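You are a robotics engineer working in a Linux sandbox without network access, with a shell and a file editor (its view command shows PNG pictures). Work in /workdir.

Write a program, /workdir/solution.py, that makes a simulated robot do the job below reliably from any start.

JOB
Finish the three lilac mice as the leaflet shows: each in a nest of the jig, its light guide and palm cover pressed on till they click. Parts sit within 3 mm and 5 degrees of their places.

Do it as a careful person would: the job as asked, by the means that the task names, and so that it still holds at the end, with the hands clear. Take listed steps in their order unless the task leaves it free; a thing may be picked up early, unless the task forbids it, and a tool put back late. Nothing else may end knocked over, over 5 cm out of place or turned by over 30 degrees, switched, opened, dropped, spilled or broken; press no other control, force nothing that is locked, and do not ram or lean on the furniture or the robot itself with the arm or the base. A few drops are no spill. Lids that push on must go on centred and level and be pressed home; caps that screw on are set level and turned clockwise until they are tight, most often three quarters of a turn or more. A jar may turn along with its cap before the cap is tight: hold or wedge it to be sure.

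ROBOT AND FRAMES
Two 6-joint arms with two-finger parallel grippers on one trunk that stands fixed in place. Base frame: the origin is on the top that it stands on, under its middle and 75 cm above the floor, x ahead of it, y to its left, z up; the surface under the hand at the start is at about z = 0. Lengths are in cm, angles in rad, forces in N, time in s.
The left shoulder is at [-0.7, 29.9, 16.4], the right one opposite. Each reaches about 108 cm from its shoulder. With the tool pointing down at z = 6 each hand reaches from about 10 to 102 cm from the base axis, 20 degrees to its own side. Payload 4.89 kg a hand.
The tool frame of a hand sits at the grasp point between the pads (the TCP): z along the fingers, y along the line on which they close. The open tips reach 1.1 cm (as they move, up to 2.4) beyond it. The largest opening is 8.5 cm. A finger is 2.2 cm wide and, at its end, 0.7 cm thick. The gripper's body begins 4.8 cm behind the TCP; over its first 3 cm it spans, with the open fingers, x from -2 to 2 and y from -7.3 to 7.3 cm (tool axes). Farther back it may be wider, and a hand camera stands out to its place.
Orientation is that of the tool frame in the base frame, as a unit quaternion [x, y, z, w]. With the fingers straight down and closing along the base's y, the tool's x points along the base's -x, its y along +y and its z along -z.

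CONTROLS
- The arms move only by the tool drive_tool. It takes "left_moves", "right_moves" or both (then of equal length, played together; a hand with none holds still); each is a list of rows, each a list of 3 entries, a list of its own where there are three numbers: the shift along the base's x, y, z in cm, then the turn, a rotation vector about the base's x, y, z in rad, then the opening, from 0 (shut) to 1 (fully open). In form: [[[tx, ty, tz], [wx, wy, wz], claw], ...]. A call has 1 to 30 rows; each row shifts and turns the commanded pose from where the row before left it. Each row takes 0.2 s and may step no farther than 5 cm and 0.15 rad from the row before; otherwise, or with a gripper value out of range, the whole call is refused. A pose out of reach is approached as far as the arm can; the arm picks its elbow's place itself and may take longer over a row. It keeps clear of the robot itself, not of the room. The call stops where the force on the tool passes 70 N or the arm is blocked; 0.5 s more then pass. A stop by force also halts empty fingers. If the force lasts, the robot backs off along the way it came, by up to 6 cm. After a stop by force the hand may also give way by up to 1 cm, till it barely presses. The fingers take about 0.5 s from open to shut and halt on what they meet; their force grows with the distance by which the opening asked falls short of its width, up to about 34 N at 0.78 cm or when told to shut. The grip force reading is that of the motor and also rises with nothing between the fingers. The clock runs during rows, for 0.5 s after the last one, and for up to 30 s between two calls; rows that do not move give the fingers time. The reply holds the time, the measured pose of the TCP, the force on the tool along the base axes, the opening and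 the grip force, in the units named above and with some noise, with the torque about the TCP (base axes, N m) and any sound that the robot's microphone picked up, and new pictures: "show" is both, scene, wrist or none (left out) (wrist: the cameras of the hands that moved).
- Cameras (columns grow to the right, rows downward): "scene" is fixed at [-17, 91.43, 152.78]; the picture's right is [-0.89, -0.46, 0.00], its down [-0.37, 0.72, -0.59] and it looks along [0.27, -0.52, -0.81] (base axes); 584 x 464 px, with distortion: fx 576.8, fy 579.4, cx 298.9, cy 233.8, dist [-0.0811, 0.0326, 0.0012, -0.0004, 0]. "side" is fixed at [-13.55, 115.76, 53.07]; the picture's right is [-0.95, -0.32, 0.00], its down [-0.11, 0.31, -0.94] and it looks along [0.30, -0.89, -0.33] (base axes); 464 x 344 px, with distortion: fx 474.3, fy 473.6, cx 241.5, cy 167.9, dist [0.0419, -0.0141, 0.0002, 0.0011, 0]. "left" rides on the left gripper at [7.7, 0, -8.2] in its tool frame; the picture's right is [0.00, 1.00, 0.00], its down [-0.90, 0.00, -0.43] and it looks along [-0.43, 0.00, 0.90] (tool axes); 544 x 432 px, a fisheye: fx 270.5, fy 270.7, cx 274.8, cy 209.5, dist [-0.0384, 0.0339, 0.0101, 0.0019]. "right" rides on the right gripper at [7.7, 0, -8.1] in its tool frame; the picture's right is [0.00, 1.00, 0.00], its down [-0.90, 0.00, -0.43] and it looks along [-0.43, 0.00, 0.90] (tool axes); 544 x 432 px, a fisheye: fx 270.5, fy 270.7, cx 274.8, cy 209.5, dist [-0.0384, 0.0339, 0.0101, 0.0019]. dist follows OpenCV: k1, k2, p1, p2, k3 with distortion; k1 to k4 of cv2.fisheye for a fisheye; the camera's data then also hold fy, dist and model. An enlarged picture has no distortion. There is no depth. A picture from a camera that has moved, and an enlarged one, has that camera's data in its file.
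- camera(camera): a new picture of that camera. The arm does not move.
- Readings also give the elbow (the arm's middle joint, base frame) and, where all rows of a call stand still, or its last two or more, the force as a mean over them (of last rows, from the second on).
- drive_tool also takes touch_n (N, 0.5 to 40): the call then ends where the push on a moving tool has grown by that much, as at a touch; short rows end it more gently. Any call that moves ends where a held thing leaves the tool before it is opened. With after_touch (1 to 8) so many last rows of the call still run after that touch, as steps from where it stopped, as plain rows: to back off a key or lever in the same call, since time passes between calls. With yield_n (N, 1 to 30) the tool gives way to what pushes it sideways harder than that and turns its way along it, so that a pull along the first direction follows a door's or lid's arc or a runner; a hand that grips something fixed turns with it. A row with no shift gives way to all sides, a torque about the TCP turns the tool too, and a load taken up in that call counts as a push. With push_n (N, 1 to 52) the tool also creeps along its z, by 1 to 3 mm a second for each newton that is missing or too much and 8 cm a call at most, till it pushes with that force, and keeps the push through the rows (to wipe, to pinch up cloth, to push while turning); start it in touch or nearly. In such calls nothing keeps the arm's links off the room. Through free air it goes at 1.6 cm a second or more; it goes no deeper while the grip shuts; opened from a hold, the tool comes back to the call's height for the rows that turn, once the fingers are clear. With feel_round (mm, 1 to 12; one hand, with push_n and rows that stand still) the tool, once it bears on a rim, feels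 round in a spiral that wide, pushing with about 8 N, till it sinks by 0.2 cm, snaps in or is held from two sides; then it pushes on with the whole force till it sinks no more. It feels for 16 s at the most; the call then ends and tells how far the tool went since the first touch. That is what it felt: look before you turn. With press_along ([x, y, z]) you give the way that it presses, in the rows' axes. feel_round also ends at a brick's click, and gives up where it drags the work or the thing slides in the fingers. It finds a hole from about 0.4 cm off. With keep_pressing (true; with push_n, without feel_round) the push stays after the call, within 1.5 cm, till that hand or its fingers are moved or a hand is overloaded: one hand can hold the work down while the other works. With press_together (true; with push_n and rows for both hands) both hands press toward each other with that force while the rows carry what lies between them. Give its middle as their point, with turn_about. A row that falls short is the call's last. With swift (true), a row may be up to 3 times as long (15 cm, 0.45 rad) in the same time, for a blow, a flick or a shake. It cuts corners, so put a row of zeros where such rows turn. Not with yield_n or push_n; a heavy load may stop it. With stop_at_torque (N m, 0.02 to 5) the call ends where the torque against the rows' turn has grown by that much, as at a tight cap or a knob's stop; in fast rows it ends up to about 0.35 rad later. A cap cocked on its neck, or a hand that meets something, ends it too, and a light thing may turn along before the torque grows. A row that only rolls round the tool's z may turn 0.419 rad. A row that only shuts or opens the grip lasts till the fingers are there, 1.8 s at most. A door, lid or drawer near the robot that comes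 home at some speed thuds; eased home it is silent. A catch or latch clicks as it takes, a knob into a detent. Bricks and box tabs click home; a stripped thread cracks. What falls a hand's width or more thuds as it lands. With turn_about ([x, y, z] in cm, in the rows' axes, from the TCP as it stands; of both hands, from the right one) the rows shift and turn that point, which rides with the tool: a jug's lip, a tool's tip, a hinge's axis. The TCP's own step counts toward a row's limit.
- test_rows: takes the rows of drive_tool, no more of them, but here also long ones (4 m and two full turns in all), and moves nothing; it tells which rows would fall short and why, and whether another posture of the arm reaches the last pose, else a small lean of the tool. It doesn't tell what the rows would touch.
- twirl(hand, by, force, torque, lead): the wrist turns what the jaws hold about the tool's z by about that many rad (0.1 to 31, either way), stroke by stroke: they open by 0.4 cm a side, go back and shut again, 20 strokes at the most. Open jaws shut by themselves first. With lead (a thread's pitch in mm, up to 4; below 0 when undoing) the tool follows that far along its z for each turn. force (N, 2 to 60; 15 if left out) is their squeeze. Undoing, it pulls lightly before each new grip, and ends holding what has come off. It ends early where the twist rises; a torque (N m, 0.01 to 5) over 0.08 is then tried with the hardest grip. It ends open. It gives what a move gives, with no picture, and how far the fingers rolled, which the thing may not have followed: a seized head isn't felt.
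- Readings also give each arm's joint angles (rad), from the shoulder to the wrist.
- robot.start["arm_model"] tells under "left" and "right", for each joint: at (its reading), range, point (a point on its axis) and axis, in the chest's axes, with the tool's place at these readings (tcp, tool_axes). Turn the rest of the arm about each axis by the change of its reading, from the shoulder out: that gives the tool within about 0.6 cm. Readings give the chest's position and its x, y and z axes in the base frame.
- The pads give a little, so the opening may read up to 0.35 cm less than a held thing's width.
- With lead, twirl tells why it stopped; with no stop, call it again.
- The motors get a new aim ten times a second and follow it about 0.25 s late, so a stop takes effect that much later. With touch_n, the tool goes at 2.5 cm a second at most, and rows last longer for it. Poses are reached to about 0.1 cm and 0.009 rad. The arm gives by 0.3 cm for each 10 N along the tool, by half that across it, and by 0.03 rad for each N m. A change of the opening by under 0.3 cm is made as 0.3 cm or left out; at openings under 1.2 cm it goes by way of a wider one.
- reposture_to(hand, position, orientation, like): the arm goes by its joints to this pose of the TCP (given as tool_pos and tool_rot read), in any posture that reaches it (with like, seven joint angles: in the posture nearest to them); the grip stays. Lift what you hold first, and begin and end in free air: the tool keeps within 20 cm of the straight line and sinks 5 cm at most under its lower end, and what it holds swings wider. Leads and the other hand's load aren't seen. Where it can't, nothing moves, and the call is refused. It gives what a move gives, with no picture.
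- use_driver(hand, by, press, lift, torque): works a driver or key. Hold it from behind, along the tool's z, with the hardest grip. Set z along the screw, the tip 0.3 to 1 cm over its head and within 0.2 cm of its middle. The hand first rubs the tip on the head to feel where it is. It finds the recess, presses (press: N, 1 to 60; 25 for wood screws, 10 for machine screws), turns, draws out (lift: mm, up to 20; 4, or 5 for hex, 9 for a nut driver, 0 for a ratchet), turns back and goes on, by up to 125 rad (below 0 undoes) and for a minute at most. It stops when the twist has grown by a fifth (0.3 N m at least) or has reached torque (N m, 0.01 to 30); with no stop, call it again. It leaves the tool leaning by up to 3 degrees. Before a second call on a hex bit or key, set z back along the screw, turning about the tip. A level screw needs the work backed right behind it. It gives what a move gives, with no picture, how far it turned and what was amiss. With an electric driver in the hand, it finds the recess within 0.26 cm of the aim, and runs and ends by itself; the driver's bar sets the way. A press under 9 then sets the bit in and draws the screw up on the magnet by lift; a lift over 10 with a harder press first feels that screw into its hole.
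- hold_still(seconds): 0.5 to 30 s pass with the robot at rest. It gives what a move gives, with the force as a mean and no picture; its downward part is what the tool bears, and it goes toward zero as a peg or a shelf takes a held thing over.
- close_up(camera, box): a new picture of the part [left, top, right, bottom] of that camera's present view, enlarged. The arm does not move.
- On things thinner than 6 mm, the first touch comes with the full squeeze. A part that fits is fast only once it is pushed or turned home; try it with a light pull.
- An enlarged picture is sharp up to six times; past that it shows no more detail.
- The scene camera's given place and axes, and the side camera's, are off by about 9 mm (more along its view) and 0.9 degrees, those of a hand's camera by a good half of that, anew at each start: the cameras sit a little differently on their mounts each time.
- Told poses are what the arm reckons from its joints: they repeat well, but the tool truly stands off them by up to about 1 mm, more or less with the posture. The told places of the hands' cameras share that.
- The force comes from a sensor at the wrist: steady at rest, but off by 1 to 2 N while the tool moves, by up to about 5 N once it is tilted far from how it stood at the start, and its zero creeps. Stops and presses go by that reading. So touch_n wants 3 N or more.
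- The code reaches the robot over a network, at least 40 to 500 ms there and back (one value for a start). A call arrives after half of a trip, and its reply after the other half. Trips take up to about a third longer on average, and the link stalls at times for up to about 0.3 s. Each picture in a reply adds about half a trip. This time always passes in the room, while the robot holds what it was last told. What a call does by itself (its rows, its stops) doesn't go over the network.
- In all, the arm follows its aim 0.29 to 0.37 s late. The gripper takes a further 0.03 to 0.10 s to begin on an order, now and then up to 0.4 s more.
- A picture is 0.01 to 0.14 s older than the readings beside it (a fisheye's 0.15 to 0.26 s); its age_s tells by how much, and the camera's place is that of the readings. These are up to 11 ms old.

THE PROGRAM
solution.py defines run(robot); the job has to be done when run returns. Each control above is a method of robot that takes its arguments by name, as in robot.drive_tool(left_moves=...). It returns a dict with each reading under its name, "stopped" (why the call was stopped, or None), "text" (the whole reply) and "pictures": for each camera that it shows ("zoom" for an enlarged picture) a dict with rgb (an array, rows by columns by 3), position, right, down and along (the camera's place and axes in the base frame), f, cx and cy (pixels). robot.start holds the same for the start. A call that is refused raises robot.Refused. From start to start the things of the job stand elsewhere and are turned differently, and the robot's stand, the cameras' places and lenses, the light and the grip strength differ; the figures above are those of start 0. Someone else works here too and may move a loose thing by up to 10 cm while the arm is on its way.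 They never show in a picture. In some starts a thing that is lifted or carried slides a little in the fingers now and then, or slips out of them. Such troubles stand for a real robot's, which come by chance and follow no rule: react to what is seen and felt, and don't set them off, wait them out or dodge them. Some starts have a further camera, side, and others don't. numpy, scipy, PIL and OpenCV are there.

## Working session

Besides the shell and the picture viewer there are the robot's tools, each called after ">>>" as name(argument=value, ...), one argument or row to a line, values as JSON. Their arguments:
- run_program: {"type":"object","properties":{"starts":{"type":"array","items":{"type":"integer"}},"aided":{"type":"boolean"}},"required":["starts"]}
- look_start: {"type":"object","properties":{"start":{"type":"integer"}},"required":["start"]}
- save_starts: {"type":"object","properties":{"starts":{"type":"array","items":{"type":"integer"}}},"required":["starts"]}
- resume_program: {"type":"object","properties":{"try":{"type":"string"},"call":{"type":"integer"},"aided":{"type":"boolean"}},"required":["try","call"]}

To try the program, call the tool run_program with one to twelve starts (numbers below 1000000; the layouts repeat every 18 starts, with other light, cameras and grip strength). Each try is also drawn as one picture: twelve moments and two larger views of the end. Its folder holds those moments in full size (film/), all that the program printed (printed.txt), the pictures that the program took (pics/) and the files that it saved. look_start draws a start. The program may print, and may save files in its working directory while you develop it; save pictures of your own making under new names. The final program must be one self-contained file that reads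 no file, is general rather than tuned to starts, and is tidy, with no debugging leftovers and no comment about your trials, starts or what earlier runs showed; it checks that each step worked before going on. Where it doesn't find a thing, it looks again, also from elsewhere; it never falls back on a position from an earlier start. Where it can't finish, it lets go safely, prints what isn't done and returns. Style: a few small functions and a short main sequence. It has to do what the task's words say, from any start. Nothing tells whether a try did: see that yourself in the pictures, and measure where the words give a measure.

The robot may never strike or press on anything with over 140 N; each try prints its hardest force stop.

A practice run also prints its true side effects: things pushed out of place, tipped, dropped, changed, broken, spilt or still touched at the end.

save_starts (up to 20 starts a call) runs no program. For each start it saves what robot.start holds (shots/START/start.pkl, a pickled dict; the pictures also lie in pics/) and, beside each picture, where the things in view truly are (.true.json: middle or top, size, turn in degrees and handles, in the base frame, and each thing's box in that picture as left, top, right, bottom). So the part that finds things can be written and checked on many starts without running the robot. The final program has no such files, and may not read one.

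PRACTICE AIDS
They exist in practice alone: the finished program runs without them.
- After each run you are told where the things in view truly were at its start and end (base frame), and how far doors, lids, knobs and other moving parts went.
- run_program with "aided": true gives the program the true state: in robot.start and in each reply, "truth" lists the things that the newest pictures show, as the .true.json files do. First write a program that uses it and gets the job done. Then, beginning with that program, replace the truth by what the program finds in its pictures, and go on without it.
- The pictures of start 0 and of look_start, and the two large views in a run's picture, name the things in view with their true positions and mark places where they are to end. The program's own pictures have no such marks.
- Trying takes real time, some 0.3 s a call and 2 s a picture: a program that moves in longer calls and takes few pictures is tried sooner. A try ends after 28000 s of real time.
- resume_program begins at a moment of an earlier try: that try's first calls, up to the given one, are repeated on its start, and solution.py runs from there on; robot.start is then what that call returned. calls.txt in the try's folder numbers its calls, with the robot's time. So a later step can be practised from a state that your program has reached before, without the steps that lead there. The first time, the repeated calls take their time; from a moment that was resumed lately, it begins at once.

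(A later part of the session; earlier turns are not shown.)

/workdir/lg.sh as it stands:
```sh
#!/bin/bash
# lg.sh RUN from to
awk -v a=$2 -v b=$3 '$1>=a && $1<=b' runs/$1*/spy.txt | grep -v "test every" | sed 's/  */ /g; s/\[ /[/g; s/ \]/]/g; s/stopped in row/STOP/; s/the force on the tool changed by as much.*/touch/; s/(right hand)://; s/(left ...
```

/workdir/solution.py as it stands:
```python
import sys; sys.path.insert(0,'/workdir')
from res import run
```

>>> resume_program(
  try="067_start372",
  call=542,
)

```text
start 372: the program ran to its end; ended at 1153 s after 97 calls; force stops 0; side effects: none; picture: runs/069_start372/film.png
truly, at the start (base frame, cm): bare lilac mouse middle [45.4, 12.5, 1.9], turned -81.0 degrees; bare lilac mouse middle [34.4, 25.1, 1.9], turned -80.0 degrees; bare lilac mouse middle [41.5, 38.9, 1.9], turned -72.0 degrees; pink light guide middle [28.8, -33.8, 1.6], turned -90.0 degrees; lilac palm cover middle [28.2, -42.4, 1.6], turned -92.0 degrees; pink light guide middle [37.0, -33.8, 1.6], turned -90.0 degrees; lilac palm cover middle [35.5, -44.1, 1.6], turned -84.0 degrees; pink light guide middle [45.2, -33.8, 1.6], turned -90.0 degrees; lilac palm cover middle [44.3, -43.0, 1.6], turned -60.0 degrees; leaflet middle [64.5, -17.3, 13.3], turned -87.0 degrees; yellow speed button middle [44.4, 12.4, 3.4], slid to -0.0 (shut 0.0, open 0.1); yellow thumb button middle [44.6, 9.3, 2.2], slid to -0.0 (shut 0.0, open 0.1); left mouse button middle [43.1, 10.3, 2.7], turned to -0.0 degrees (shut 0.0, open 1.0); scroll wheel middle [42.0, 12.0, 2.4], turned to -0.0 degrees (shut 0.0, open 360.0); right mouse button middle [42.5, 13.9, 2.7], turned to -0.0 degrees (shut 0.0, open 1.0); yellow thumb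 button middle [33.7, 21.9, 2.2], slid to -0.0 (shut 0.0, open 0.1)
truly, at the end (base frame, cm): bare lilac mouse middle [37.7, -20.0, 2.9], turned -89.0 degrees; bare lilac mouse middle [37.6, -10.0, 2.9], turned -90.0 degrees; bare lilac mouse middle [37.6, -0.1, 2.9], turned -90.0 degrees; pink light guide middle [38.7, -0.1, 3.8], turned -90.0 degrees; lilac palm cover middle [28.2, -42.4, 1.6], turned -92.0 degrees; pink light guide middle [38.6, -10.0, 3.8], turned -90.0 degrees; lilac palm cover middle [35.5, -44.1, 1.6], turned -84.0 degrees; pink light guide middle [38.8, -20.0, 3.8], turned -89.0 degrees; lilac palm cover middle [41.6, -20.0, 3.4], turned -90.0 degrees; yellow speed button middle [36.7, -20.0, 4.4], slid to -0.0 (shut 0.0, open 0.1); left mouse button middle [35.1, -21.9, 3.7], turned to -0.0 degrees (shut 0.0, open 1.0); right mouse button middle [35.0, -18.3, 3.7], turned to -0.0 degrees (shut 0.0, open 1.0); yellow thumb button middle [36.5, -23.1, 3.2], slid to -0.0 (shut 0.0, open 0.1); scroll wheel middle [34.3, -20.1, 3.4], turned to 0.0 degrees (shut 0.0, open 360.0); yellow thumb button middle [36.3, -13.1, 3.2], slid to -0.0 (shut 0.0, open 0.1); yellow speed button middle [36.6, -10.0, 4.4], slid to -0.0 (shut 0.0, open 0.1)
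truly, parts that move: yellow speed button slides from 0 (shut) to 1 (open) mm: -0 at the start, -0 to -0 on the way, -0 at the end; yellow thumb button slides from 0 (shut) to 1 (open) mm: -0 at the start, -0 to -0 on the way, -0 at the end; left mouse button turns from 0 (shut) to 1 (open) degrees: -0 at the start, -0 to -0 on the way, -0 at the end; scroll wheel turns from 0 (shut) to 360 (open) degrees: -0 at the start, -0 to -0 on the way, 0 at the end; right mouse button turns from 0 (shut) to 1 (open) degrees: -0 at the start, -0 to -0 on the way, -0 at the end; right mouse button turns from 0 (shut) to 1 (open) degrees: -0 at the start, -0 to -0 on the way, -0 at the end; right mouse button turns from 0 (shut) to 1 (open) degrees: -0 at the start, -0 to -0 on the way, -0 at the end; left mouse button turns from 0 (shut) to 1 (open) degrees: -0 at the start, -0 to -0 on the way, -0 at the end
24 palm cover is not between fingers.
45 right : stopped in row 18 (right hand): held thing l
93 DONE palm cover -10
calls 97 pics 21 t 1153.3 real 122
```

>>> resume_program(
  try="067_start373",
  call=555,
)

```text
start 373: the program ran to its end; ended at 1294 s after 118 calls; force stops 1, the hardest at 70 N; side effects: none; picture: runs/070_start373/film.png
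truly, at the start (base frame, cm): bare lilac mouse middle [5.2, 18.4, 1.9], turned 88.0 degrees; bare lilac mouse middle [21.7, 42.6, 1.9], turned -100.0 degrees; bare lilac mouse middle [29.9, 54.7, 1.9], turned -75.0 degrees; pink light guide middle [18.8, -18.8, 1.6], turned -90.0 degrees; lilac palm cover middle [18.7, -29.3, 1.6], turned -95.0 degrees; pink light guide middle [27.0, -18.8, 1.6], turned -90.0 degrees; lilac palm cover middle [26.1, -29.3, 1.6], turned -87.0 degrees; pink light guide middle [35.2, -18.8, 1.6], turned -90.0 degrees; lilac palm cover middle [35.7, -29.2, 1.6], turned -85.0 degrees; leaflet middle [56.2, 5.3, 13.3], turned -87.0 degrees
truly, at the end (base frame, cm): bare lilac mouse middle [27.6, 15.0, 2.9], turned -90.0 degrees; bare lilac mouse middle [27.6, -5.1, 2.9], turned -90.0 degrees; bare lilac mouse middle [27.6, 5.0, 2.9], turned -90.0 degrees; pink light guide middle [28.7, 15.0, 3.8], turned 90.0 degrees; lilac palm cover middle [18.7, -29.3, 1.6], turned -95.0 degrees; pink light guide middle [28.6, 5.0, 3.8], turned 90.0 degrees; lilac palm cover middle [26.1, -29.3, 1.6], turned -87.0 degrees; pink light guide middle [28.6, -5.1, 3.8], turned 90.0 degrees; lilac palm cover middle [35.7, -29.2, 1.6], turned -85.0 degrees; yellow speed button middle [26.7, 15.0, 4.4], slid to -0.0 (shut 0.0, open 0.1); right mouse button middle [25.0, 16.8, 3.7], turned to -0.0 degrees (shut 0.0, open 1.0); left mouse button middle [25.0, 13.1, 3.7], turned to -0.0 degrees (shut 0.0, open 1.0); yellow thumb button middle [26.4, 11.9, 3.2], slid to -0.0 (shut 0.0, open 0.1); scroll wheel middle [24.2, 15.0, 3.4], turned to 0.1 degrees (shut 0.0, open 360.0); right mouse button middle [24.9, 6.9, 3.7], turned to -0.0 degrees (shut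 0.0, open 1.0); yellow speed button middle [26.6, 5.0, 4.4], slid to -0.0 (shut 0.0, open 0.1)
truly, parts that move: yellow speed button slides from 0 (shut) to 1 (open) mm: -0 at the start, -0 to -0 on the way, -0 at the end; yellow thumb button slides from 0 (shut) to 1 (open) mm: -0 at the start, -0 to -0 on the way, -0 at the end; left mouse button turns from 0 (shut) to 1 (open) degrees: -0 at the start, -0 to -0 on the way, -0 at the end; right mouse button turns from 0 (shut) to 1 (open) degrees: -0 at the start, -0 to -0 on the way, -0 at the end; right mouse button turns from 0 (shut) to 1 (open) degrees: -0 at the start, -0 to -0 on the way, -0 at the end; left mouse button turns from 0 (shut) to 1 (open) degrees: -0 at the start, -0 to -0 on the way, -0 at the end; right mouse button turns from 0 (shut) to 1 (open) degrees: -0 at the start, -0 to -0 on the way, -0 at the end; left mouse button turns from 0 (shut) to 1 (open) degrees: -0 at the start, -0 to -0 on the way, -0 at the end
114 DONE guide 10
calls 118 pics 19 t 1294.1 real 238
```

```bash
cd /workdir && ./lg.sh 068_start370 0 130 150 | grep -E " [MRIP] |PRINT|STOP|ITEM|DROP" | head -30; echo; ./lg.sh 069_start372 20 100 170 | grep -E " [MRIP] |PRINT|STOP|ITEM|DROP" | head -30; echo;  ./lg.sh 070_start373 0 120 150 | grep -E " [IP] |PRINT|STOP|ITEM|DROP" | head -20; cp main.py keep/main_070.py
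```

```text
4 ITEM palm cover -10
7 M find r cover #0 m=0.29 NONE at [41.26 -20.17 3.3 0.97] d [-0.26 -0.14 -0.14 0.94 -0.87 -1.21]
12 R r palm c #2 m=[0.41 0.34] NONE at [39.91 -18.45 1.47 28.57 -9.26 1.07]
13 R r palm c #3 m=[1. 0.87] at [37.85 -43.5 1.52 1.03 -8.88 0.06]
17 r 30 {'touch_n': 6} t 889.8 p [34.97, -20.09, 7.15] F [-0.5, -0.1, 1.6] w 3.32 g 0.0 STOP 29  touch
20 r 30 {'touch_n': 6} t 901.0 p [40.4, -20.05, 7.51] F [1.0, 0.3, 0.0] w 3.32 g 0.1 STOP 29  touch
23 r 25 {'touch_n': 6} t 909.0 p [39.01, -20.54, 7.86] F [0.0, 0.1, 0.4] w 3.32 g 0.0 STOP 19  touch
37 R r tipped #5 m=[0.38 0.7] at [39.42 -16.51 0.42 -36.44 -10.64 155.85]
38 R r tipped #6 m=[0.68 0.83] at [39.2 -15.19 2.95 14.88 2.39 -35.56]
46 r 4 t 977.8 p [39.24, -15.0, 4.29] F [0.9, 0.5, 0.4] w 5.08 g 1.0 STOP 4  the held thing left the tool; the commanded pose is now the measured one
48 PRINT Trying again: the palm cover has to be set down first.
50 r 5 t 984.1 p [39.22, -15.02, 10.41] F [-0.1, -0.5, -0.4] w 4.52 g 0.0 STOP 3  the held thing left the tool; the commanded pose is now the measured
56 M find r cover #7 m=0.20 NONE at [41.2 -19.81 3.51 1.07] d [-0.32 0.22 0.07 1.04 -0.09 1.17]
61 R r tipped #9 m=[0.33 0.94] at [39.91 -15.92 3.56 10.69 12.96 -32.68]
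66 r 28 {'touch_n': 6} t 1019.0 p [43.33, -19.94, 6.38] F [-0.2, 0.3, -0.2] w 3.28 g 0.0 STOP 17  touch
69 r 30 {'touch_n': 6} t 1026.9 p [44.51, -20.06, 5.53] F [1.7, -0.6, 1.5] w 3.28 g 0.2 STOP 20  touch
86 R r palm c #11 m=[0.97 1.] at [41.43 -16.68 2.75 54.81 10.38 0.34]
90 M pick_up r cover #12 m=1.00 at [41.29 -16.73 3.01 54.84] d [-0.17 0.09 0.23 0.02 -0.02 0.14]
93 M pick_up r cover #13 m=0.94 at [41.3 -16.76 2.97 54.9] d [-0.02 -0.02 -0.04 0.06 -0.01 0.23]
101 M check_hold r cover #14 m=0.84 at [41.6 -19.94 5.95 -0.39] d [0.06 0.01 0.06 -0.16 0.52 -0.72]
102 M seated r mouse #15 m=0.95 at [37.54 -20.24 0.97 0.03] d [-0.1 -0.21 -0.03 0. -0.13 -0.04]
112 M seated r mouse #16 m=0.88 at [37.63 -20.18 0.96 -0.64] d [-0.01 -0.15 -0.05 -0.67 -0.21 0.34]
113 M seated r cover #17 m=0.99 at [41.51 -20.28 3.51 -0.41] d [0.01 -0.04 0.11 0.23 -0.11 -0.35]
126 M seated r mouse #18 m=0.88 at [37.62 -20.19 0.97 -0.61] d [-0.02 -0.16 -0.04 -0.64 -0.16 0.23]
126 PRINT DONE palm cover -10

21 M pick_up r cover #5 m=1.00 at [29.9 -29.55 1.65 27.62] d [0. 0.04 -0.05 0.16 0.04 -0.45]
23 r 17 {'touch_n': 6} t 1017.4 p [28.8, -29.86, 3.19] F [0.8, -0.5, 1.2] w 7.52 g 0.0 STOP 13  touch
24 M pick_up r cover #6 m=1.00 at [29.91 -29.55 1.66 27.55] d [0.01 -0. 0. -0.03 0.2 -0.12]
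24 PRINT Trying again: the palm cover is not between the fingers.
33 R r palm c #8 m=[1. 1.] at [29.95 -29.57 1.7 27.62 -7.56 -9.66]
38 M pick_up r cover #9 m=0.98 at [29.9 -29.58 1.66 27.58] d [-0.05 0.02 -0.04 0. 0.27 -0.04]
40 r 17 {'touch_n': 6} t 1045.8 p [28.85, -29.88, 3.17] F [0.7, -0.6, 2.0] w 7.52 g 0.3 STOP 14  touch
41 M pick_up r cover #10 m=0.98 at [29.94 -29.56 1.64 27.45] d [0.04 0.01 -0.03 0.02 0.9 -0.11]
45 r 26 t 1061.1 p [32.08, -20.26, 10.45] F [0.5, -1.3, -0.3] w 5.73 g 0.1 STOP 18  the held thing left the tool; the commanded pose is now the measured one
45 PRINT Trying again: the right arm did not arrive: STOP 18  the held thing left the tool; the commanded pose is now the measured one.
55 R r tipped #12 m=[0.28 0.67] at [26.97 -17.19 2.88 57.91 25.19 19.85]
56 R r palm c #13 m=[0.98 0.98] at [25.36 -17.39 1.65 104.74 -9.27 -10.53]
60 M pick_up r cover #14 m=0.98 at [25.29 -17.33 1.69 104.64] d [0.08 0.05 0.04 0. 0.59 0.2]
63 M pick_up r cover #15 m=1.00 at [25.29 -17.34 1.69 104.68] d [-0.01 0.01 0. 0.02 -0.1 0.07]
71 M check_hold r cover #16 m=0.86 at [41.37 -20.02 5.73 -0.23] d [-0.17 -0.01 -0.2 -0.17 -4.32 0.12]
72 M seated r mouse #17 m=0.90 at [37.64 -20. 0.98 0.35] d [-0.01 0. -0.03 0.34 -0.56 -0.2]
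79 M seated r mouse #18 m=0.88 at [37.73 -20.02 0.98 1.01] d [0.07 -0.03 -0.03 1. -0.44 -0.02]
80 M seated r cover #19 m=0.99 at [41.55 -19.93 3.51 0.36] d [-0.04 0.03 0.07 -0.65 -0.01 0.01]
93 M seated r mouse #20 m=0.88 at [37.72 -20.02 0.98 1.03] d [0.07 -0.02 -0.03 1.02 -0.42 -0.13]
93 PRINT DONE palm cover -10

4 ITEM light guide 10
21 I #5 m=0.99 at [39.84 14.9 1.19 178.46 -0.22 178.14] up 0.00
22 P room 0.50 level 1.20 open 1.3 sh True hem False hand [39.91 17.3 3.1 88.29]
31 PRINT Trying again: the light guide has to be set down first.
36 r 30 {'touch_n': 4} t 1124.5 p [10.99, 14.07, 3.13] F [0.4, 2.0, -0.2] w 0.36 g 35.4  STOP 27  touch
52 I #10 m=0.98 at [10.95 15.95 0.17 148.3 -88.33 -170.93] up 1.00
53 P room 0.37 level 0.17 open 1.7 sh True hem False hand [10.06 13.8 2.3 -75.65]
60 r 15 {'touch_n': 4} t 1176.9 p [10.07, 13.79, 2.44] F [0.4, 0.9, 0.4] w 1.67 g 0.1  STOP 13  touch
72 l 20 {'touch_n': 3} t 1209.9 p [30.14, 2.46, 19.36] F [0.2, 0.6, 1.9] w 0.0 g 29.0  STOP 15  touch
97 l 7 {'touch_n': 5} t 1264.8 p [28.58, 15.03, 7.26] F [0.5, 0.7, 1.3] w 0.36 g 34.6  STOP 5  touch
114 PRINT DONE light guide 10
```

```bash
cd /workdir && cp main.py solution.py && awk 'length>120' solution.py | wc -l
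```

```text
0
```

>>> run_program(
  starts=[384,385,386,387,388,389,390,391,392,393,394,395],
)

```text
start 384: the program ran to its end; ended at 872 s after 448 calls; force stops 0; side effects: none; picture: runs/071_start384/film.png
truly, at the start (base frame, cm): bare lilac mouse middle [21.1, 11.2, 1.9], turned -70.0 degrees; bare lilac mouse middle [43.5, 16.3, 1.9], turned 135.0 degrees; bare lilac mouse middle [21.5, 36.8, 1.9], turned -147.0 degrees; pink light guide middle [28.8, -33.8, 1.6], turned -90.0 degrees; lilac palm cover middle [27.8, -44.0, 1.6], turned -95.0 degrees; pink light guide middle [37.0, -33.8, 1.6], turned -90.0 degrees; lilac palm cover middle [37.1, -43.4, 1.6], turned -79.0 degrees; pink light guide middle [45.2, -33.8, 1.6], turned -90.0 degrees; lilac palm cover middle [45.2, -43.1, 1.6], turned -90.0 degrees; leaflet middle [64.4, 3.4, 13.3], turned -91.0 degrees; yellow speed button middle [44.2, 17.0, 3.4], slid to -0.0 (shut 0.0, open 0.1); right mouse button middle [46.7, 17.0, 2.7], turned to -0.0 degrees (shut 0.0, open 1.0); scroll wheel middle [46.0, 18.8, 2.4], turned to -0.0 degrees (shut 0.0, open 360.0); left mouse button middle [44.1, 19.5, 2.7], turned to -0.0 degrees (shut 0.0, open 1.0); yellow thumb button middle [42.2, 19.4, 2.2], slid to -0.0 (shut 0.0, open 0.1); yellow thumb button middle [20.9, 7.8, 2.2], slid to -0.0 (shut 0.0, open 0.1)
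truly, at the end (base frame, cm): bare lilac mouse middle [37.7, -9.8, 2.9], turned -90.0 degrees; bare lilac mouse middle [37.7, -20.0, 2.9], turned -90.0 degrees; bare lilac mouse middle [37.7, -0.1, 2.9], turned -91.0 degrees; pink light guide middle [38.8, -0.1, 3.8], turned -91.0 degrees; lilac palm cover middle [41.6, -0.1, 3.4], turned -92.0 degrees; pink light guide middle [38.7, -9.8, 3.8], turned -91.0 degrees; lilac palm cover middle [41.5, -9.8, 3.4], turned -90.0 degrees; pink light guide middle [38.8, -20.0, 3.8], turned -90.0 degrees; lilac palm cover middle [41.6, -20.0, 3.4], turned -90.0 degrees; yellow speed button middle [36.8, 0.0, 4.4], slid to -0.0 (shut 0.0, open 0.1); right mouse button middle [35.1, 1.8, 3.7], turned to -0.0 degrees (shut 0.0, open 1.0); left mouse button middle [35.1, -1.8, 3.7], turned to -0.0 degrees (shut 0.0, open 1.0); yellow speed button middle [36.7, -9.8, 4.4], slid to -0.0 (shut 0.0, open 0.1); yellow thumb button middle [36.4, -3.1, 3.2], slid to -0.0 (shut 0.0, open 0.1); scroll wheel middle [34.3, 0.0, 3.4], turned to -0.0 degrees (shut 0.0, open 360.0); right mouse button middle [35.0, -8.0, 3.7], turned to -0.0 degrees (shut 0.0, open 1.0)
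truly, parts that move: yellow speed button slides from 0 (shut) to 1 (open) mm: -0 at the start, -0 to -0 on the way, -0 at the end; right mouse button turns from 0 (shut) to 1 (open) degrees: -0 at the start, -0 to -0 on the way, -0 at the end; scroll wheel turns from 0 (shut) to 360 (open) degrees: -0 at the start, -0 to -0 on the way, -0 at the end; left mouse button turns from 0 (shut) to 1 (open) degrees: -0 at the start, -0 to -0 on the way, -0 at the end; yellow thumb button slides from 0 (shut) to 1 (open) mm: -0 at the start, -0 to -0 on the way, -0 at the end; right mouse button turns from 0 (shut) to 1 (open) degrees: -0 at the start, -0 to -0 on the way, -0 at the end; right mouse button turns from 0 (shut) to 1 (open) degrees: -0 at the start, -0 to -0 on the way, -0 at the end; right mouse button turns from 0 (shut) to 1 (open) degrees: -0 at the start, -0 to -0 on the way, -0 at the end

start 385: the program ran to its end; ended at 729 s after 446 calls; force stops 0; side effects: none; picture: runs/071_start385/film.png
truly, at the start (base frame, cm): bare lilac mouse middle [26.9, 20.9, 1.9], turned 124.0 degrees; bare lilac mouse middle [53.9, 21.6, 1.9], turned 19.0 degrees; bare lilac mouse middle [23.0, 40.0, 1.9], turned 96.0 degrees; pink light guide middle [23.8, -28.8, 1.6], turned -90.0 degrees; lilac palm cover middle [23.5, -37.1, 1.6], turned -86.0 degrees; pink light guide middle [32.0, -28.8, 1.6], turned -90.0 degrees; lilac palm cover middle [32.9, -37.2, 1.6], turned -89.0 degrees; pink light guide middle [40.2, -28.8, 1.6], turned -90.0 degrees; lilac palm cover middle [40.6, -38.5, 1.6], turned -82.0 degrees; leaflet middle [58.7, -10.1, 13.3], turned -81.0 degrees; scroll wheel middle [55.0, 18.3, 2.4], turned to -0.0 degrees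 (shut 0.0, open 360.0); right mouse button middle [53.1, 18.5, 2.7], turned to -0.0 degrees (shut 0.0, open 1.0); left mouse button middle [56.5, 19.7, 2.7], turned to -0.0 degrees (shut 0.0, open 1.0); yellow speed button middle [54.2, 20.7, 3.4], slid to -0.0 (shut 0.0, open 0.1); yellow thumb button middle [57.2, 21.4, 2.2], slid to -0.0 (shut 0.0, open 0.1); right mouse button middle [30.1, 20.8, 2.7], turned to -0.0 degrees (shut 0.0, open 1.0)
truly, at the end (base frame, cm): bare lilac mouse middle [32.6, -15.1, 2.9], turned -89.0 degrees; bare lilac mouse middle [32.7, -5.0, 2.9], turned -89.0 degrees; bare lilac mouse middle [32.6, 5.0, 2.9], turned -90.0 degrees; pink light guide middle [33.7, 5.0, 3.8], turned -90.0 degrees; lilac palm cover middle [36.5, 5.0, 3.4], turned -89.0 degrees; pink light guide middle [33.7, -5.0, 3.8], turned -90.0 degrees; lilac palm cover middle [36.5, -5.0, 3.4], turned -90.0 degrees; pink light guide middle [33.7, -15.1, 3.8], turned -89.0 degrees; lilac palm cover middle [36.5, -15.0, 3.4], turned -88.0 degrees; yellow speed button middle [31.7, 5.0, 4.4], slid to -0.0 (shut 0.0, open 0.1); left mouse button middle [30.0, 3.1, 3.7], turned to -0.0 degrees (shut 0.0, open 1.0); right mouse button middle [30.0, 6.8, 3.7], turned to -0.0 degrees (shut 0.0, open 1.0); yellow thumb button middle [31.4, 1.9, 3.2], slid to -0.0 (shut 0.0, open 0.1); yellow speed button middle [31.7, -5.1, 4.4], slid to -0.0 (shut 0.0, open 0.1); scroll wheel middle [29.2, 4.9, 3.4], turned to -0.0 degrees (shut 0.0, open 360.0); right mouse button middle [30.0, -3.2, 3.7], turned to -0.0 degrees (shut 0.0, open 1.0)
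truly, parts that move: scroll wheel turns from 0 (shut) to 360 (open) degrees: -0 at the start, -0 to -0 on the way, -0 at the end; right mouse button turns from 0 (shut) to 1 (open) degrees: -0 at the start, -0 to -0 on the way, -0 at the end; left mouse button turns from 0 (shut) to 1 (open) degrees: -0 at the start, -0 to -0 on the way, -0 at the end; yellow speed button slides from 0 (shut) to 1 (open) mm: -0 at the start, -0 to -0 on the way, -0 at the end; yellow thumb button slides from 0 (shut) to 1 (open) mm: -0 at the start, -0 to -0 on the way, -0 at the end; right mouse button turns from 0 (shut) to 1 (open) degrees: -0 at the start, -0 to -0 on the way, -0 at the end; right mouse button turns from 0 (shut) to 1 (open) degrees: -0 at the start, -0 to -0 on the way, -0 at the end; scroll wheel turns from 0 (shut) to 360 (open) degrees: -0 at the start, -0 to -0 on the way, -0 at the end

start 386: the program ran to its end; ended at 792 s after 472 calls; force stops 0; side effects: none; picture: runs/071_start386/film.png
truly, at the start (base frame, cm): bare lilac mouse middle [9.9, 24.9, 1.9], turned -47.0 degrees; bare lilac mouse middle [32.8, 61.5, 1.9], turned -82.0 degrees; bare lilac mouse middle [14.9, 72.9, 1.9], turned -47.0 degrees; pink light guide middle [23.8, 1.2, 1.6], turned -90.0 degrees; lilac palm cover middle [24.1, -8.0, 1.6], turned -93.0 degrees; pink light guide middle [32.0, 1.2, 1.6], turned -90.0 degrees; lilac palm cover middle [31.3, -7.7, 1.6], turned -90.0 degrees; pink light guide middle [40.2, 1.2, 1.6], turned -90.0 degrees; lilac palm cover middle [41.2, -7.2, 1.6], turned -88.0 degrees; yellow speed button middle [31.8, 61.4, 3.4], slid to -0.0 (shut 0.0, open 0.1); left mouse button middle [30.4, 59.3, 2.7], turned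 to -0.0 degrees (shut 0.0, open 1.0); leaflet middle [58.0, 24.2, 13.3], turned -88.0 degrees; scroll wheel middle [29.3, 61.0, 2.4], turned to -0.0 degrees (shut 0.0, open 360.0); right mouse button middle [29.9, 62.9, 2.7], turned to -0.0 degrees (shut 0.0, open 1.0); yellow thumb button middle [16.1, 69.8, 2.2], slid to -0.0 (shut 0.0, open 0.1); left mouse button middle [14.2, 69.7, 2.7], turned to -0.0 degrees (shut 0.0, open 1.0)
truly, at the end (base frame, cm): bare lilac mouse middle [32.7, 35.0, 2.9], turned -90.0 degrees; bare lilac mouse middle [32.6, 15.1, 2.9], turned -91.0 degrees; bare lilac mouse middle [32.6, 24.9, 2.9], turned -90.0 degrees; pink light guide middle [33.7, 35.0, 3.8], turned -91.0 degrees; lilac palm cover middle [36.5, 35.0, 3.4], turned -92.0 degrees; pink light guide middle [33.7, 24.9, 3.8], turned -90.0 degrees; lilac palm cover middle [36.5, 24.9, 3.4], turned -90.0 degrees; pink light guide middle [33.7, 15.1, 3.8], turned -91.0 degrees; lilac palm cover middle [36.5, 15.0, 3.4], turned -92.0 degrees; yellow speed button middle [31.7, 35.0, 4.4], slid to -0.0 (shut 0.0, open 0.1); left mouse button middle [30.0, 33.2, 3.7], turned to -0.0 degrees (shut 0.0, open 1.0); right mouse button middle [30.0, 36.9, 3.7], turned to -0.0 degrees (shut 0.0, open 1.0); yellow thumb button middle [31.4, 32.0, 3.2], slid to -0.0 (shut 0.0, open 0.1); scroll wheel middle [29.2, 35.1, 3.4], turned to 0.0 degrees (shut 0.0, open 360.0); yellow speed button middle [31.7, 24.9, 4.4], slid to -0.0 (shut 0.0, open 0.1); right mouse button middle [30.0, 26.8, 3.7], turned to -0.0 degrees (shut 0.0, open 1.0)
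truly, parts that move: yellow speed button slides from 0 (shut) to 1 (open) mm: -0 at the start, -0 to -0 on the way, -0 at the end; left mouse button turns from 0 (shut) to 1 (open) degrees: -0 at the start, -0 to -0 on the way, -0 at the end; scroll wheel turns from 0 (shut) to 360 (open) degrees: -0 at the start, -0 to 0.5 on the way, 0 at the end; right mouse button turns from 0 (shut) to 1 (open) degrees: -0 at the start, -0 to -0 on the way, -0 at the end; yellow thumb button slides from 0 (shut) to 1 (open) mm: -0 at the start, -0 to -0 on the way, -0 at the end; left mouse button turns from 0 (shut) to 1 (open) degrees: -0 at the start, -0 to -0 on the way, -0 at the end; left mouse button turns from 0 (shut) to 1 (open) degrees: -0 at the start, -0 to -0 on the way, -0 at the end; left mouse button turns from 0 (shut) to 1 (open) degrees: -0 at the start, -0 to -0 on the way, -0 at the end
Trying again: the left arm did not arrive: stopped in row 21 (left hand): the held thing left the tool; the commanded pose is now the measured one.

start 387: the program ran to its end; ended at 761 s after 459 calls; force stops 1, the hardest at 70 N; side effects: none; picture: runs/071_start387/film.png
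truly, at the start (base frame, cm): bare lilac mouse middle [44.7, 41.4, 1.9], turned 89.0 degrees; bare lilac mouse middle [21.9, 13.6, 1.9], turned 42.0 degrees; bare lilac mouse middle [37.2, 25.2, 1.9], turned 151.0 degrees; pink light guide middle [28.8, -33.8, 1.6], turned -90.0 degrees; lilac palm cover middle [29.0, -43.0, 1.6], turned -89.0 degrees; pink light guide middle [37.0, -33.8, 1.6], turned -90.0 degrees; lilac palm cover middle [36.8, -42.8, 1.6], turned -99.0 degrees; pink light guide middle [45.2, -33.8, 1.6], turned -90.0 degrees; lilac palm cover middle [44.5, -44.2, 1.6], turned -87.0 degrees; leaflet middle [60.7, 1.7, 13.3], turned -85.0 degrees; yellow speed button middle [37.6, 26.0, 3.4], slid to -0.0 (shut 0.0, open 0.1); left mouse button middle [25.1, 12.8, 2.7], turned to -0.0 degrees (shut 0.0, open 1.0); scroll wheel middle [24.2, 11.0, 2.4], turned to -0.0 degrees (shut 0.0, open 360.0); right mouse button middle [40.0, 26.6, 2.7], turned to -0.0 degrees (shut 0.0, open 1.0); yellow thumb button middle [25.1, 14.7, 2.2], slid to -0.0 (shut 0.0, open 0.1); yellow speed button middle [22.6, 12.9, 3.4], slid to -0.0 (shut 0.0, open 0.1)
truly, at the end (base frame, cm): bare lilac mouse middle [37.7, -0.1, 2.9], turned -90.0 degrees; bare lilac mouse middle [37.8, -10.1, 2.9], turned -90.0 degrees; bare lilac mouse middle [37.7, -20.0, 2.9], turned -90.0 degrees; pink light guide middle [38.7, -0.1, 3.8], turned -90.0 degrees; lilac palm cover middle [41.5, -0.1, 3.4], turned -89.0 degrees; pink light guide middle [38.8, -10.1, 3.8], turned -90.0 degrees; lilac palm cover middle [41.6, -10.2, 3.4], turned -90.0 degrees; pink light guide middle [38.8, -20.0, 3.8], turned -90.0 degrees; lilac palm cover middle [41.6, -20.0, 3.4], turned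 -91.0 degrees; yellow speed button middle [36.7, -0.1, 4.4], slid to -0.0 (shut 0.0, open 0.1); left mouse button middle [35.0, -1.9, 3.7], turned to -0.0 degrees (shut 0.0, open 1.0); right mouse button middle [35.0, 1.7, 3.7], turned to -0.0 degrees (shut 0.0, open 1.0); yellow thumb button middle [36.4, -3.2, 3.2], slid to -0.0 (shut 0.0, open 0.1); yellow speed button middle [36.8, -10.1, 4.4], slid to -0.0 (shut 0.0, open 0.1); leaflet middle [60.7, 1.7, 13.3], turned -85.0 degrees; scroll wheel middle [34.2, -0.1, 3.4], turned to -0.0 degrees (shut 0.0, open 360.0)
truly, parts that move: yellow speed button slides from 0 (shut) to 1 (open) mm: -0 at the start, -0 to -0 on the way, -0 at the end; left mouse button turns from 0 (shut) to 1 (open) degrees: -0 at the start, -0 to -0 on the way, -0 at the end; scroll wheel turns from 0 (shut) to 360 (open) degrees: -0 at the start, -0 to -0 on the way, -0 at the end; right mouse button turns from 0 (shut) to 1 (open) degrees: -0 at the start, -0 to -0 on the way, -0 at the end; yellow thumb button slides from 0 (shut) to 1 (open) mm: -0 at the start, -0 to -0 on the way, -0 at the end; left mouse button turns from 0 (shut) to 1 (open) degrees: -0 at the start, -0 to -0 on the way, -0 at the end; scroll wheel turns from 0 (shut) to 360 (open) degrees: -0 at the start, -0 to -0 on the way, -0 at the end; scroll wheel turns from 0 (shut) to 360 (open) degrees: -0 at the start, -0 to -0 on the way, -0 at the end

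start 388: the program ran to its end; ended at 853 s after 516 calls; force stops 0; side effects: none; picture: runs/071_start388/film.png
truly, at the start (base frame, cm): bare lilac mouse middle [42.6, 18.4, 1.9], turned 89.0 degrees; bare lilac mouse middle [14.1, 10.5, 1.9], turned -99.0 degrees; bare lilac mouse middle [21.8, 36.2, 1.9], turned 137.0 degrees; pink light guide middle [28.8, -33.8, 1.6], turned -90.0 degrees; lilac palm cover middle [27.5, -42.8, 1.6], turned -94.0 degrees; pink light guide middle [37.0, -33.8, 1.6], turned -90.0 degrees; lilac palm cover middle [37.8, -43.5, 1.6], turned -89.0 degrees; pink light guide middle [45.2, -33.8, 1.6], turned -90.0 degrees; lilac palm cover middle [45.7, -42.6, 1.6], turned -86.0 degrees; leaflet middle [63.3, -7.0, 13.3], turned -92.0 degrees; right mouse button middle [45.2, 16.5, 2.7], turned to -0.0 degrees (shut 0.0, open 1.0); yellow speed button middle [43.6, 18.3, 3.4], slid to -0.0 (shut 0.0, open 0.1); scroll wheel middle [46.1, 18.3, 2.4], turned to -0.0 degrees (shut 0.0, open 360.0); left mouse button middle [45.3, 20.1, 2.7], turned to -0.0 degrees (shut 0.0, open 1.0); yellow thumb button middle [43.9, 21.4, 2.2], slid to -0.0 (shut 0.0, open 0.1); left mouse button middle [11.2, 9.1, 2.7], turned to -0.0 degrees (shut 0.0, open 1.0)
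truly, at the end (base frame, cm): bare lilac mouse middle [37.7, -20.0, 2.9], turned -90.0 degrees; bare lilac mouse middle [37.6, 0.0, 2.9], turned -90.0 degrees; bare lilac mouse middle [37.8, -10.0, 2.9], turned -90.0 degrees; pink light guide middle [38.7, 0.0, 3.8], turned -90.0 degrees; lilac palm cover middle [41.5, 0.0, 3.4], turned -90.0 degrees; pink light guide middle [38.8, -10.0, 3.8], turned -90.0 degrees; lilac palm cover middle [41.6, -10.0, 3.4], turned -91.0 degrees; pink light guide middle [38.8, -20.0, 3.8], turned -90.0 degrees; lilac palm cover middle [41.6, -20.0, 3.4], turned -90.0 degrees; yellow speed button middle [36.6, 0.0, 4.4], slid to -0.0 (shut 0.0, open 0.1); left mouse button middle [35.0, -1.9, 3.7], turned to -0.0 degrees (shut 0.0, open 1.0); right mouse button middle [34.9, 1.8, 3.7], turned to -0.0 degrees (shut 0.0, open 1.0); yellow thumb button middle [36.4, -3.1, 3.2], slid to -0.0 (shut 0.0, open 0.1); yellow speed button middle [36.8, -10.0, 4.4], slid to -0.0 (shut 0.0, open 0.1); scroll wheel middle [34.1, 0.0, 3.4], turned to -0.0 degrees (shut 0.0, open 360.0); right mouse button middle [35.1, -8.2, 3.7], turned to -0.0 degrees (shut 0.0, open 1.0)
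truly, parts that move: right mouse button turns from 0 (shut) to 1 (open) degrees: -0 at the start, -0 to -0 on the way, -0 at the end; yellow speed button slides from 0 (shut) to 1 (open) mm: -0 at the start, -0 to -0 on the way, -0 at the end; scroll wheel turns from 0 (shut) to 360 (open) degrees: -0 at the start, -0 to -0 on the way, -0 at the end; left mouse button turns from 0 (shut) to 1 (open) degrees: -0 at the start, -0 to -0 on the way, -0 at the end; yellow thumb button slides from 0 (shut) to 1 (open) mm: -0 at the start, -0 to -0 on the way, -0 at the end; left mouse button turns from 0 (shut) to 1 (open) degrees: -0 at the start, -0 to -0 on the way, -0 at the end; left mouse button turns from 0 (shut) to 1 (open) degrees: -0 at the start, -0 to -0 on the way, -0 at the end; left mouse button turns from 0 (shut) to 1 (open) degrees: -0 at the start, -0 to -0 on the way, -0 at the end

start 389: the program ran to its end; ended at 741 s after 460 calls; force stops 0; side effects: none; picture: runs/071_start389/film.png
truly, at the start (base frame, cm): bare lilac mouse middle [41.6, 11.8, 1.9], turned -82.0 degrees; bare lilac mouse middle [33.0, 24.4, 1.9], turned 88.0 degrees; bare lilac mouse middle [53.5, 32.6, 1.9], turned -153.0 degrees; pink light guide middle [28.8, -33.8, 1.6], turned -90.0 degrees; lilac palm cover middle [29.2, -43.6, 1.6], turned -94.0 degrees; pink light guide middle [37.0, -33.8, 1.6], turned -90.0 degrees; lilac palm cover middle [37.4, -43.7, 1.6], turned -83.0 degrees; pink light guide middle [45.2, -33.8, 1.6], turned -90.0 degrees; lilac palm cover middle [45.5, -43.4, 1.6], turned -86.0 degrees; leaflet middle [62.8, -10.9, 13.3], turned -84.0 degrees; yellow thumb button middle [40.8, 8.6, 2.2], slid to -0.0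 (shut 0.0, open 0.1); yellow speed button middle [40.7, 11.7, 3.4], slid to -0.0 (shut 0.0, open 0.1); left mouse button middle [39.3, 9.6, 2.7], turned to -0.0 degrees (shut 0.0, open 1.0); scroll wheel middle [38.2, 11.3, 2.4], turned to -0.0 degrees (shut 0.0, open 360.0); right mouse button middle [38.8, 13.2, 2.7], turned to -0.0 degrees (shut 0.0, open 1.0); right mouse button middle [35.6, 22.4, 2.7], turned to -0.0 degrees (shut 0.0, open 1.0)
truly, at the end (base frame, cm): bare lilac mouse middle [37.7, -19.9, 2.9], turned -91.0 degrees; bare lilac mouse middle [37.6, -10.0, 2.9], turned -89.0 degrees; bare lilac mouse middle [37.7, 0.0, 2.9], turned -90.0 degrees; pink light guide middle [38.8, 0.0, 3.8], turned -90.0 degrees; lilac palm cover middle [41.6, 0.0, 3.4], turned -90.0 degrees; pink light guide middle [38.6, -10.0, 3.8], turned -89.0 degrees; lilac palm cover middle [41.6, -20.0, 3.4], turned -91.0 degrees; pink light guide middle [38.8, -20.0, 3.8], turned -91.0 degrees; lilac palm cover middle [41.4, -9.9, 3.4], turned -89.0 degrees; yellow speed button middle [36.8, 0.0, 4.4], slid to -0.0 (shut 0.0, open 0.1); left mouse button middle [35.1, -1.8, 3.7], turned to -0.0 degrees (shut 0.0, open 1.0); right mouse button middle [35.1, 1.8, 3.7], turned to -0.0 degrees (shut 0.0, open 1.0); yellow thumb button middle [36.5, -3.1, 3.2], slid to -0.0 (shut 0.0, open 0.1); yellow speed button middle [36.6, -10.0, 4.4], slid to -0.0 (shut 0.0, open 0.1); scroll wheel middle [34.3, 0.0, 3.4], turned to -0.0 degrees (shut 0.0, open 360.0); right mouse button middle [34.9, -8.2, 3.7], turned to -0.0 degrees (shut 0.0, open 1.0)
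truly, parts that move: yellow thumb button slides from 0 (shut) to 1 (open) mm: -0 at the start, -0 to -0 on the way, -0 at the end; yellow speed button slides from 0 (shut) to 1 (open) mm: -0 at the start, -0 to -0 on the way, -0 at the end; left mouse button turns from 0 (shut) to 1 (open) degrees: -0 at the start, -0 to -0 on the way, -0 at the end; scroll wheel turns from 0 (shut) to 360 (open) degrees: -0 at the start, -0 to -0 on the way, -0 at the end; right mouse button turns from 0 (shut) to 1 (open) degrees: -0 at the start, -0 to -0 on the way, -0 at the end; right mouse button turns from 0 (shut) to 1 (open) degrees: -0 at the start, -0 to -0 on the way, -0 at the end; left mouse button turns from 0 (shut) to 1 (open) degrees: -0 at the start, -0 to -0 on the way, -0 at the end; right mouse button turns from 0 (shut) to 1 (open) degrees: -0 at the start, -0 to -0 on the way, -0 at the end

start 390: the program ran to its end; ended at 714 s after 445 calls; force stops 0; side effects: none; picture: runs/071_start390/film.png
truly, at the start (base frame, cm): bare lilac mouse middle [45.4, 12.5, 1.9], turned -81.0 degrees; bare lilac mouse middle [34.3, 25.1, 1.9], turned -80.0 degrees; bare lilac mouse middle [41.5, 39.0, 1.9], turned -72.0 degrees; pink light guide middle [28.8, -33.8, 1.6], turned -90.0 degrees; lilac palm cover middle [28.2, -42.4, 1.6], turned -92.0 degrees; pink light guide middle [37.0, -33.8, 1.6], turned -90.0 degrees; lilac palm cover middle [35.5, -44.1, 1.6], turned -84.0 degrees; pink light guide middle [45.2, -33.8, 1.6], turned -90.0 degrees; lilac palm cover middle [44.3, -43.0, 1.6], turned -60.0 degrees; leaflet middle [64.5, -17.3, 13.3], turned -87.0 degrees; yellow thumb button middle [44.6, 9.3, 2.2], slid to -0.0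 (shut 0.0, open 0.1); yellow speed button middle [44.4, 12.4, 3.4], slid to -0.0 (shut 0.0, open 0.1); left mouse button middle [43.1, 10.3, 2.7], turned to -0.0 degrees (shut 0.0, open 1.0); scroll wheel middle [42.0, 12.0, 2.4], turned to -0.0 degrees (shut 0.0, open 360.0); right mouse button middle [42.5, 13.9, 2.7], turned to -0.0 degrees (shut 0.0, open 1.0); yellow thumb button middle [33.7, 21.9, 2.2], slid to -0.0 (shut 0.0, open 0.1)
truly, at the end (base frame, cm): bare lilac mouse middle [37.7, -20.1, 2.9], turned -91.0 degrees; bare lilac mouse middle [37.7, -10.1, 2.9], turned -90.0 degrees; bare lilac mouse middle [37.6, 0.0, 2.9], turned -89.0 degrees; pink light guide middle [38.7, 0.0, 3.8], turned -90.0 degrees; lilac palm cover middle [41.5, 0.1, 3.4], turned -89.0 degrees; pink light guide middle [38.7, -10.1, 3.8], turned -90.0 degrees; lilac palm cover middle [41.5, -10.1, 3.4], turned -90.0 degrees; pink light guide middle [38.8, -20.1, 3.8], turned -91.0 degrees; lilac palm cover middle [41.6, -20.2, 3.4], turned -92.0 degrees; yellow speed button middle [36.7, 0.0, 4.4], slid to -0.0 (shut 0.0, open 0.1); left mouse button middle [35.0, -1.8, 3.7], turned to -0.0 degrees (shut 0.0, open 1.0); right mouse button middle [34.9, 1.8, 3.7], turned to -0.0 degrees (shut 0.0, open 1.0); yellow thumb button middle [36.4, -3.1, 3.2], slid to -0.0 (shut 0.0, open 0.1); scroll wheel middle [34.2, 0.0, 3.4], turned to 0.0 degrees (shut 0.0, open 360.0); yellow speed button middle [36.7, -10.1, 4.4], slid to -0.0 (shut 0.0, open 0.1); right mouse button middle [35.0, -8.2, 3.7], turned to -0.0 degrees (shut 0.0, open 1.0)
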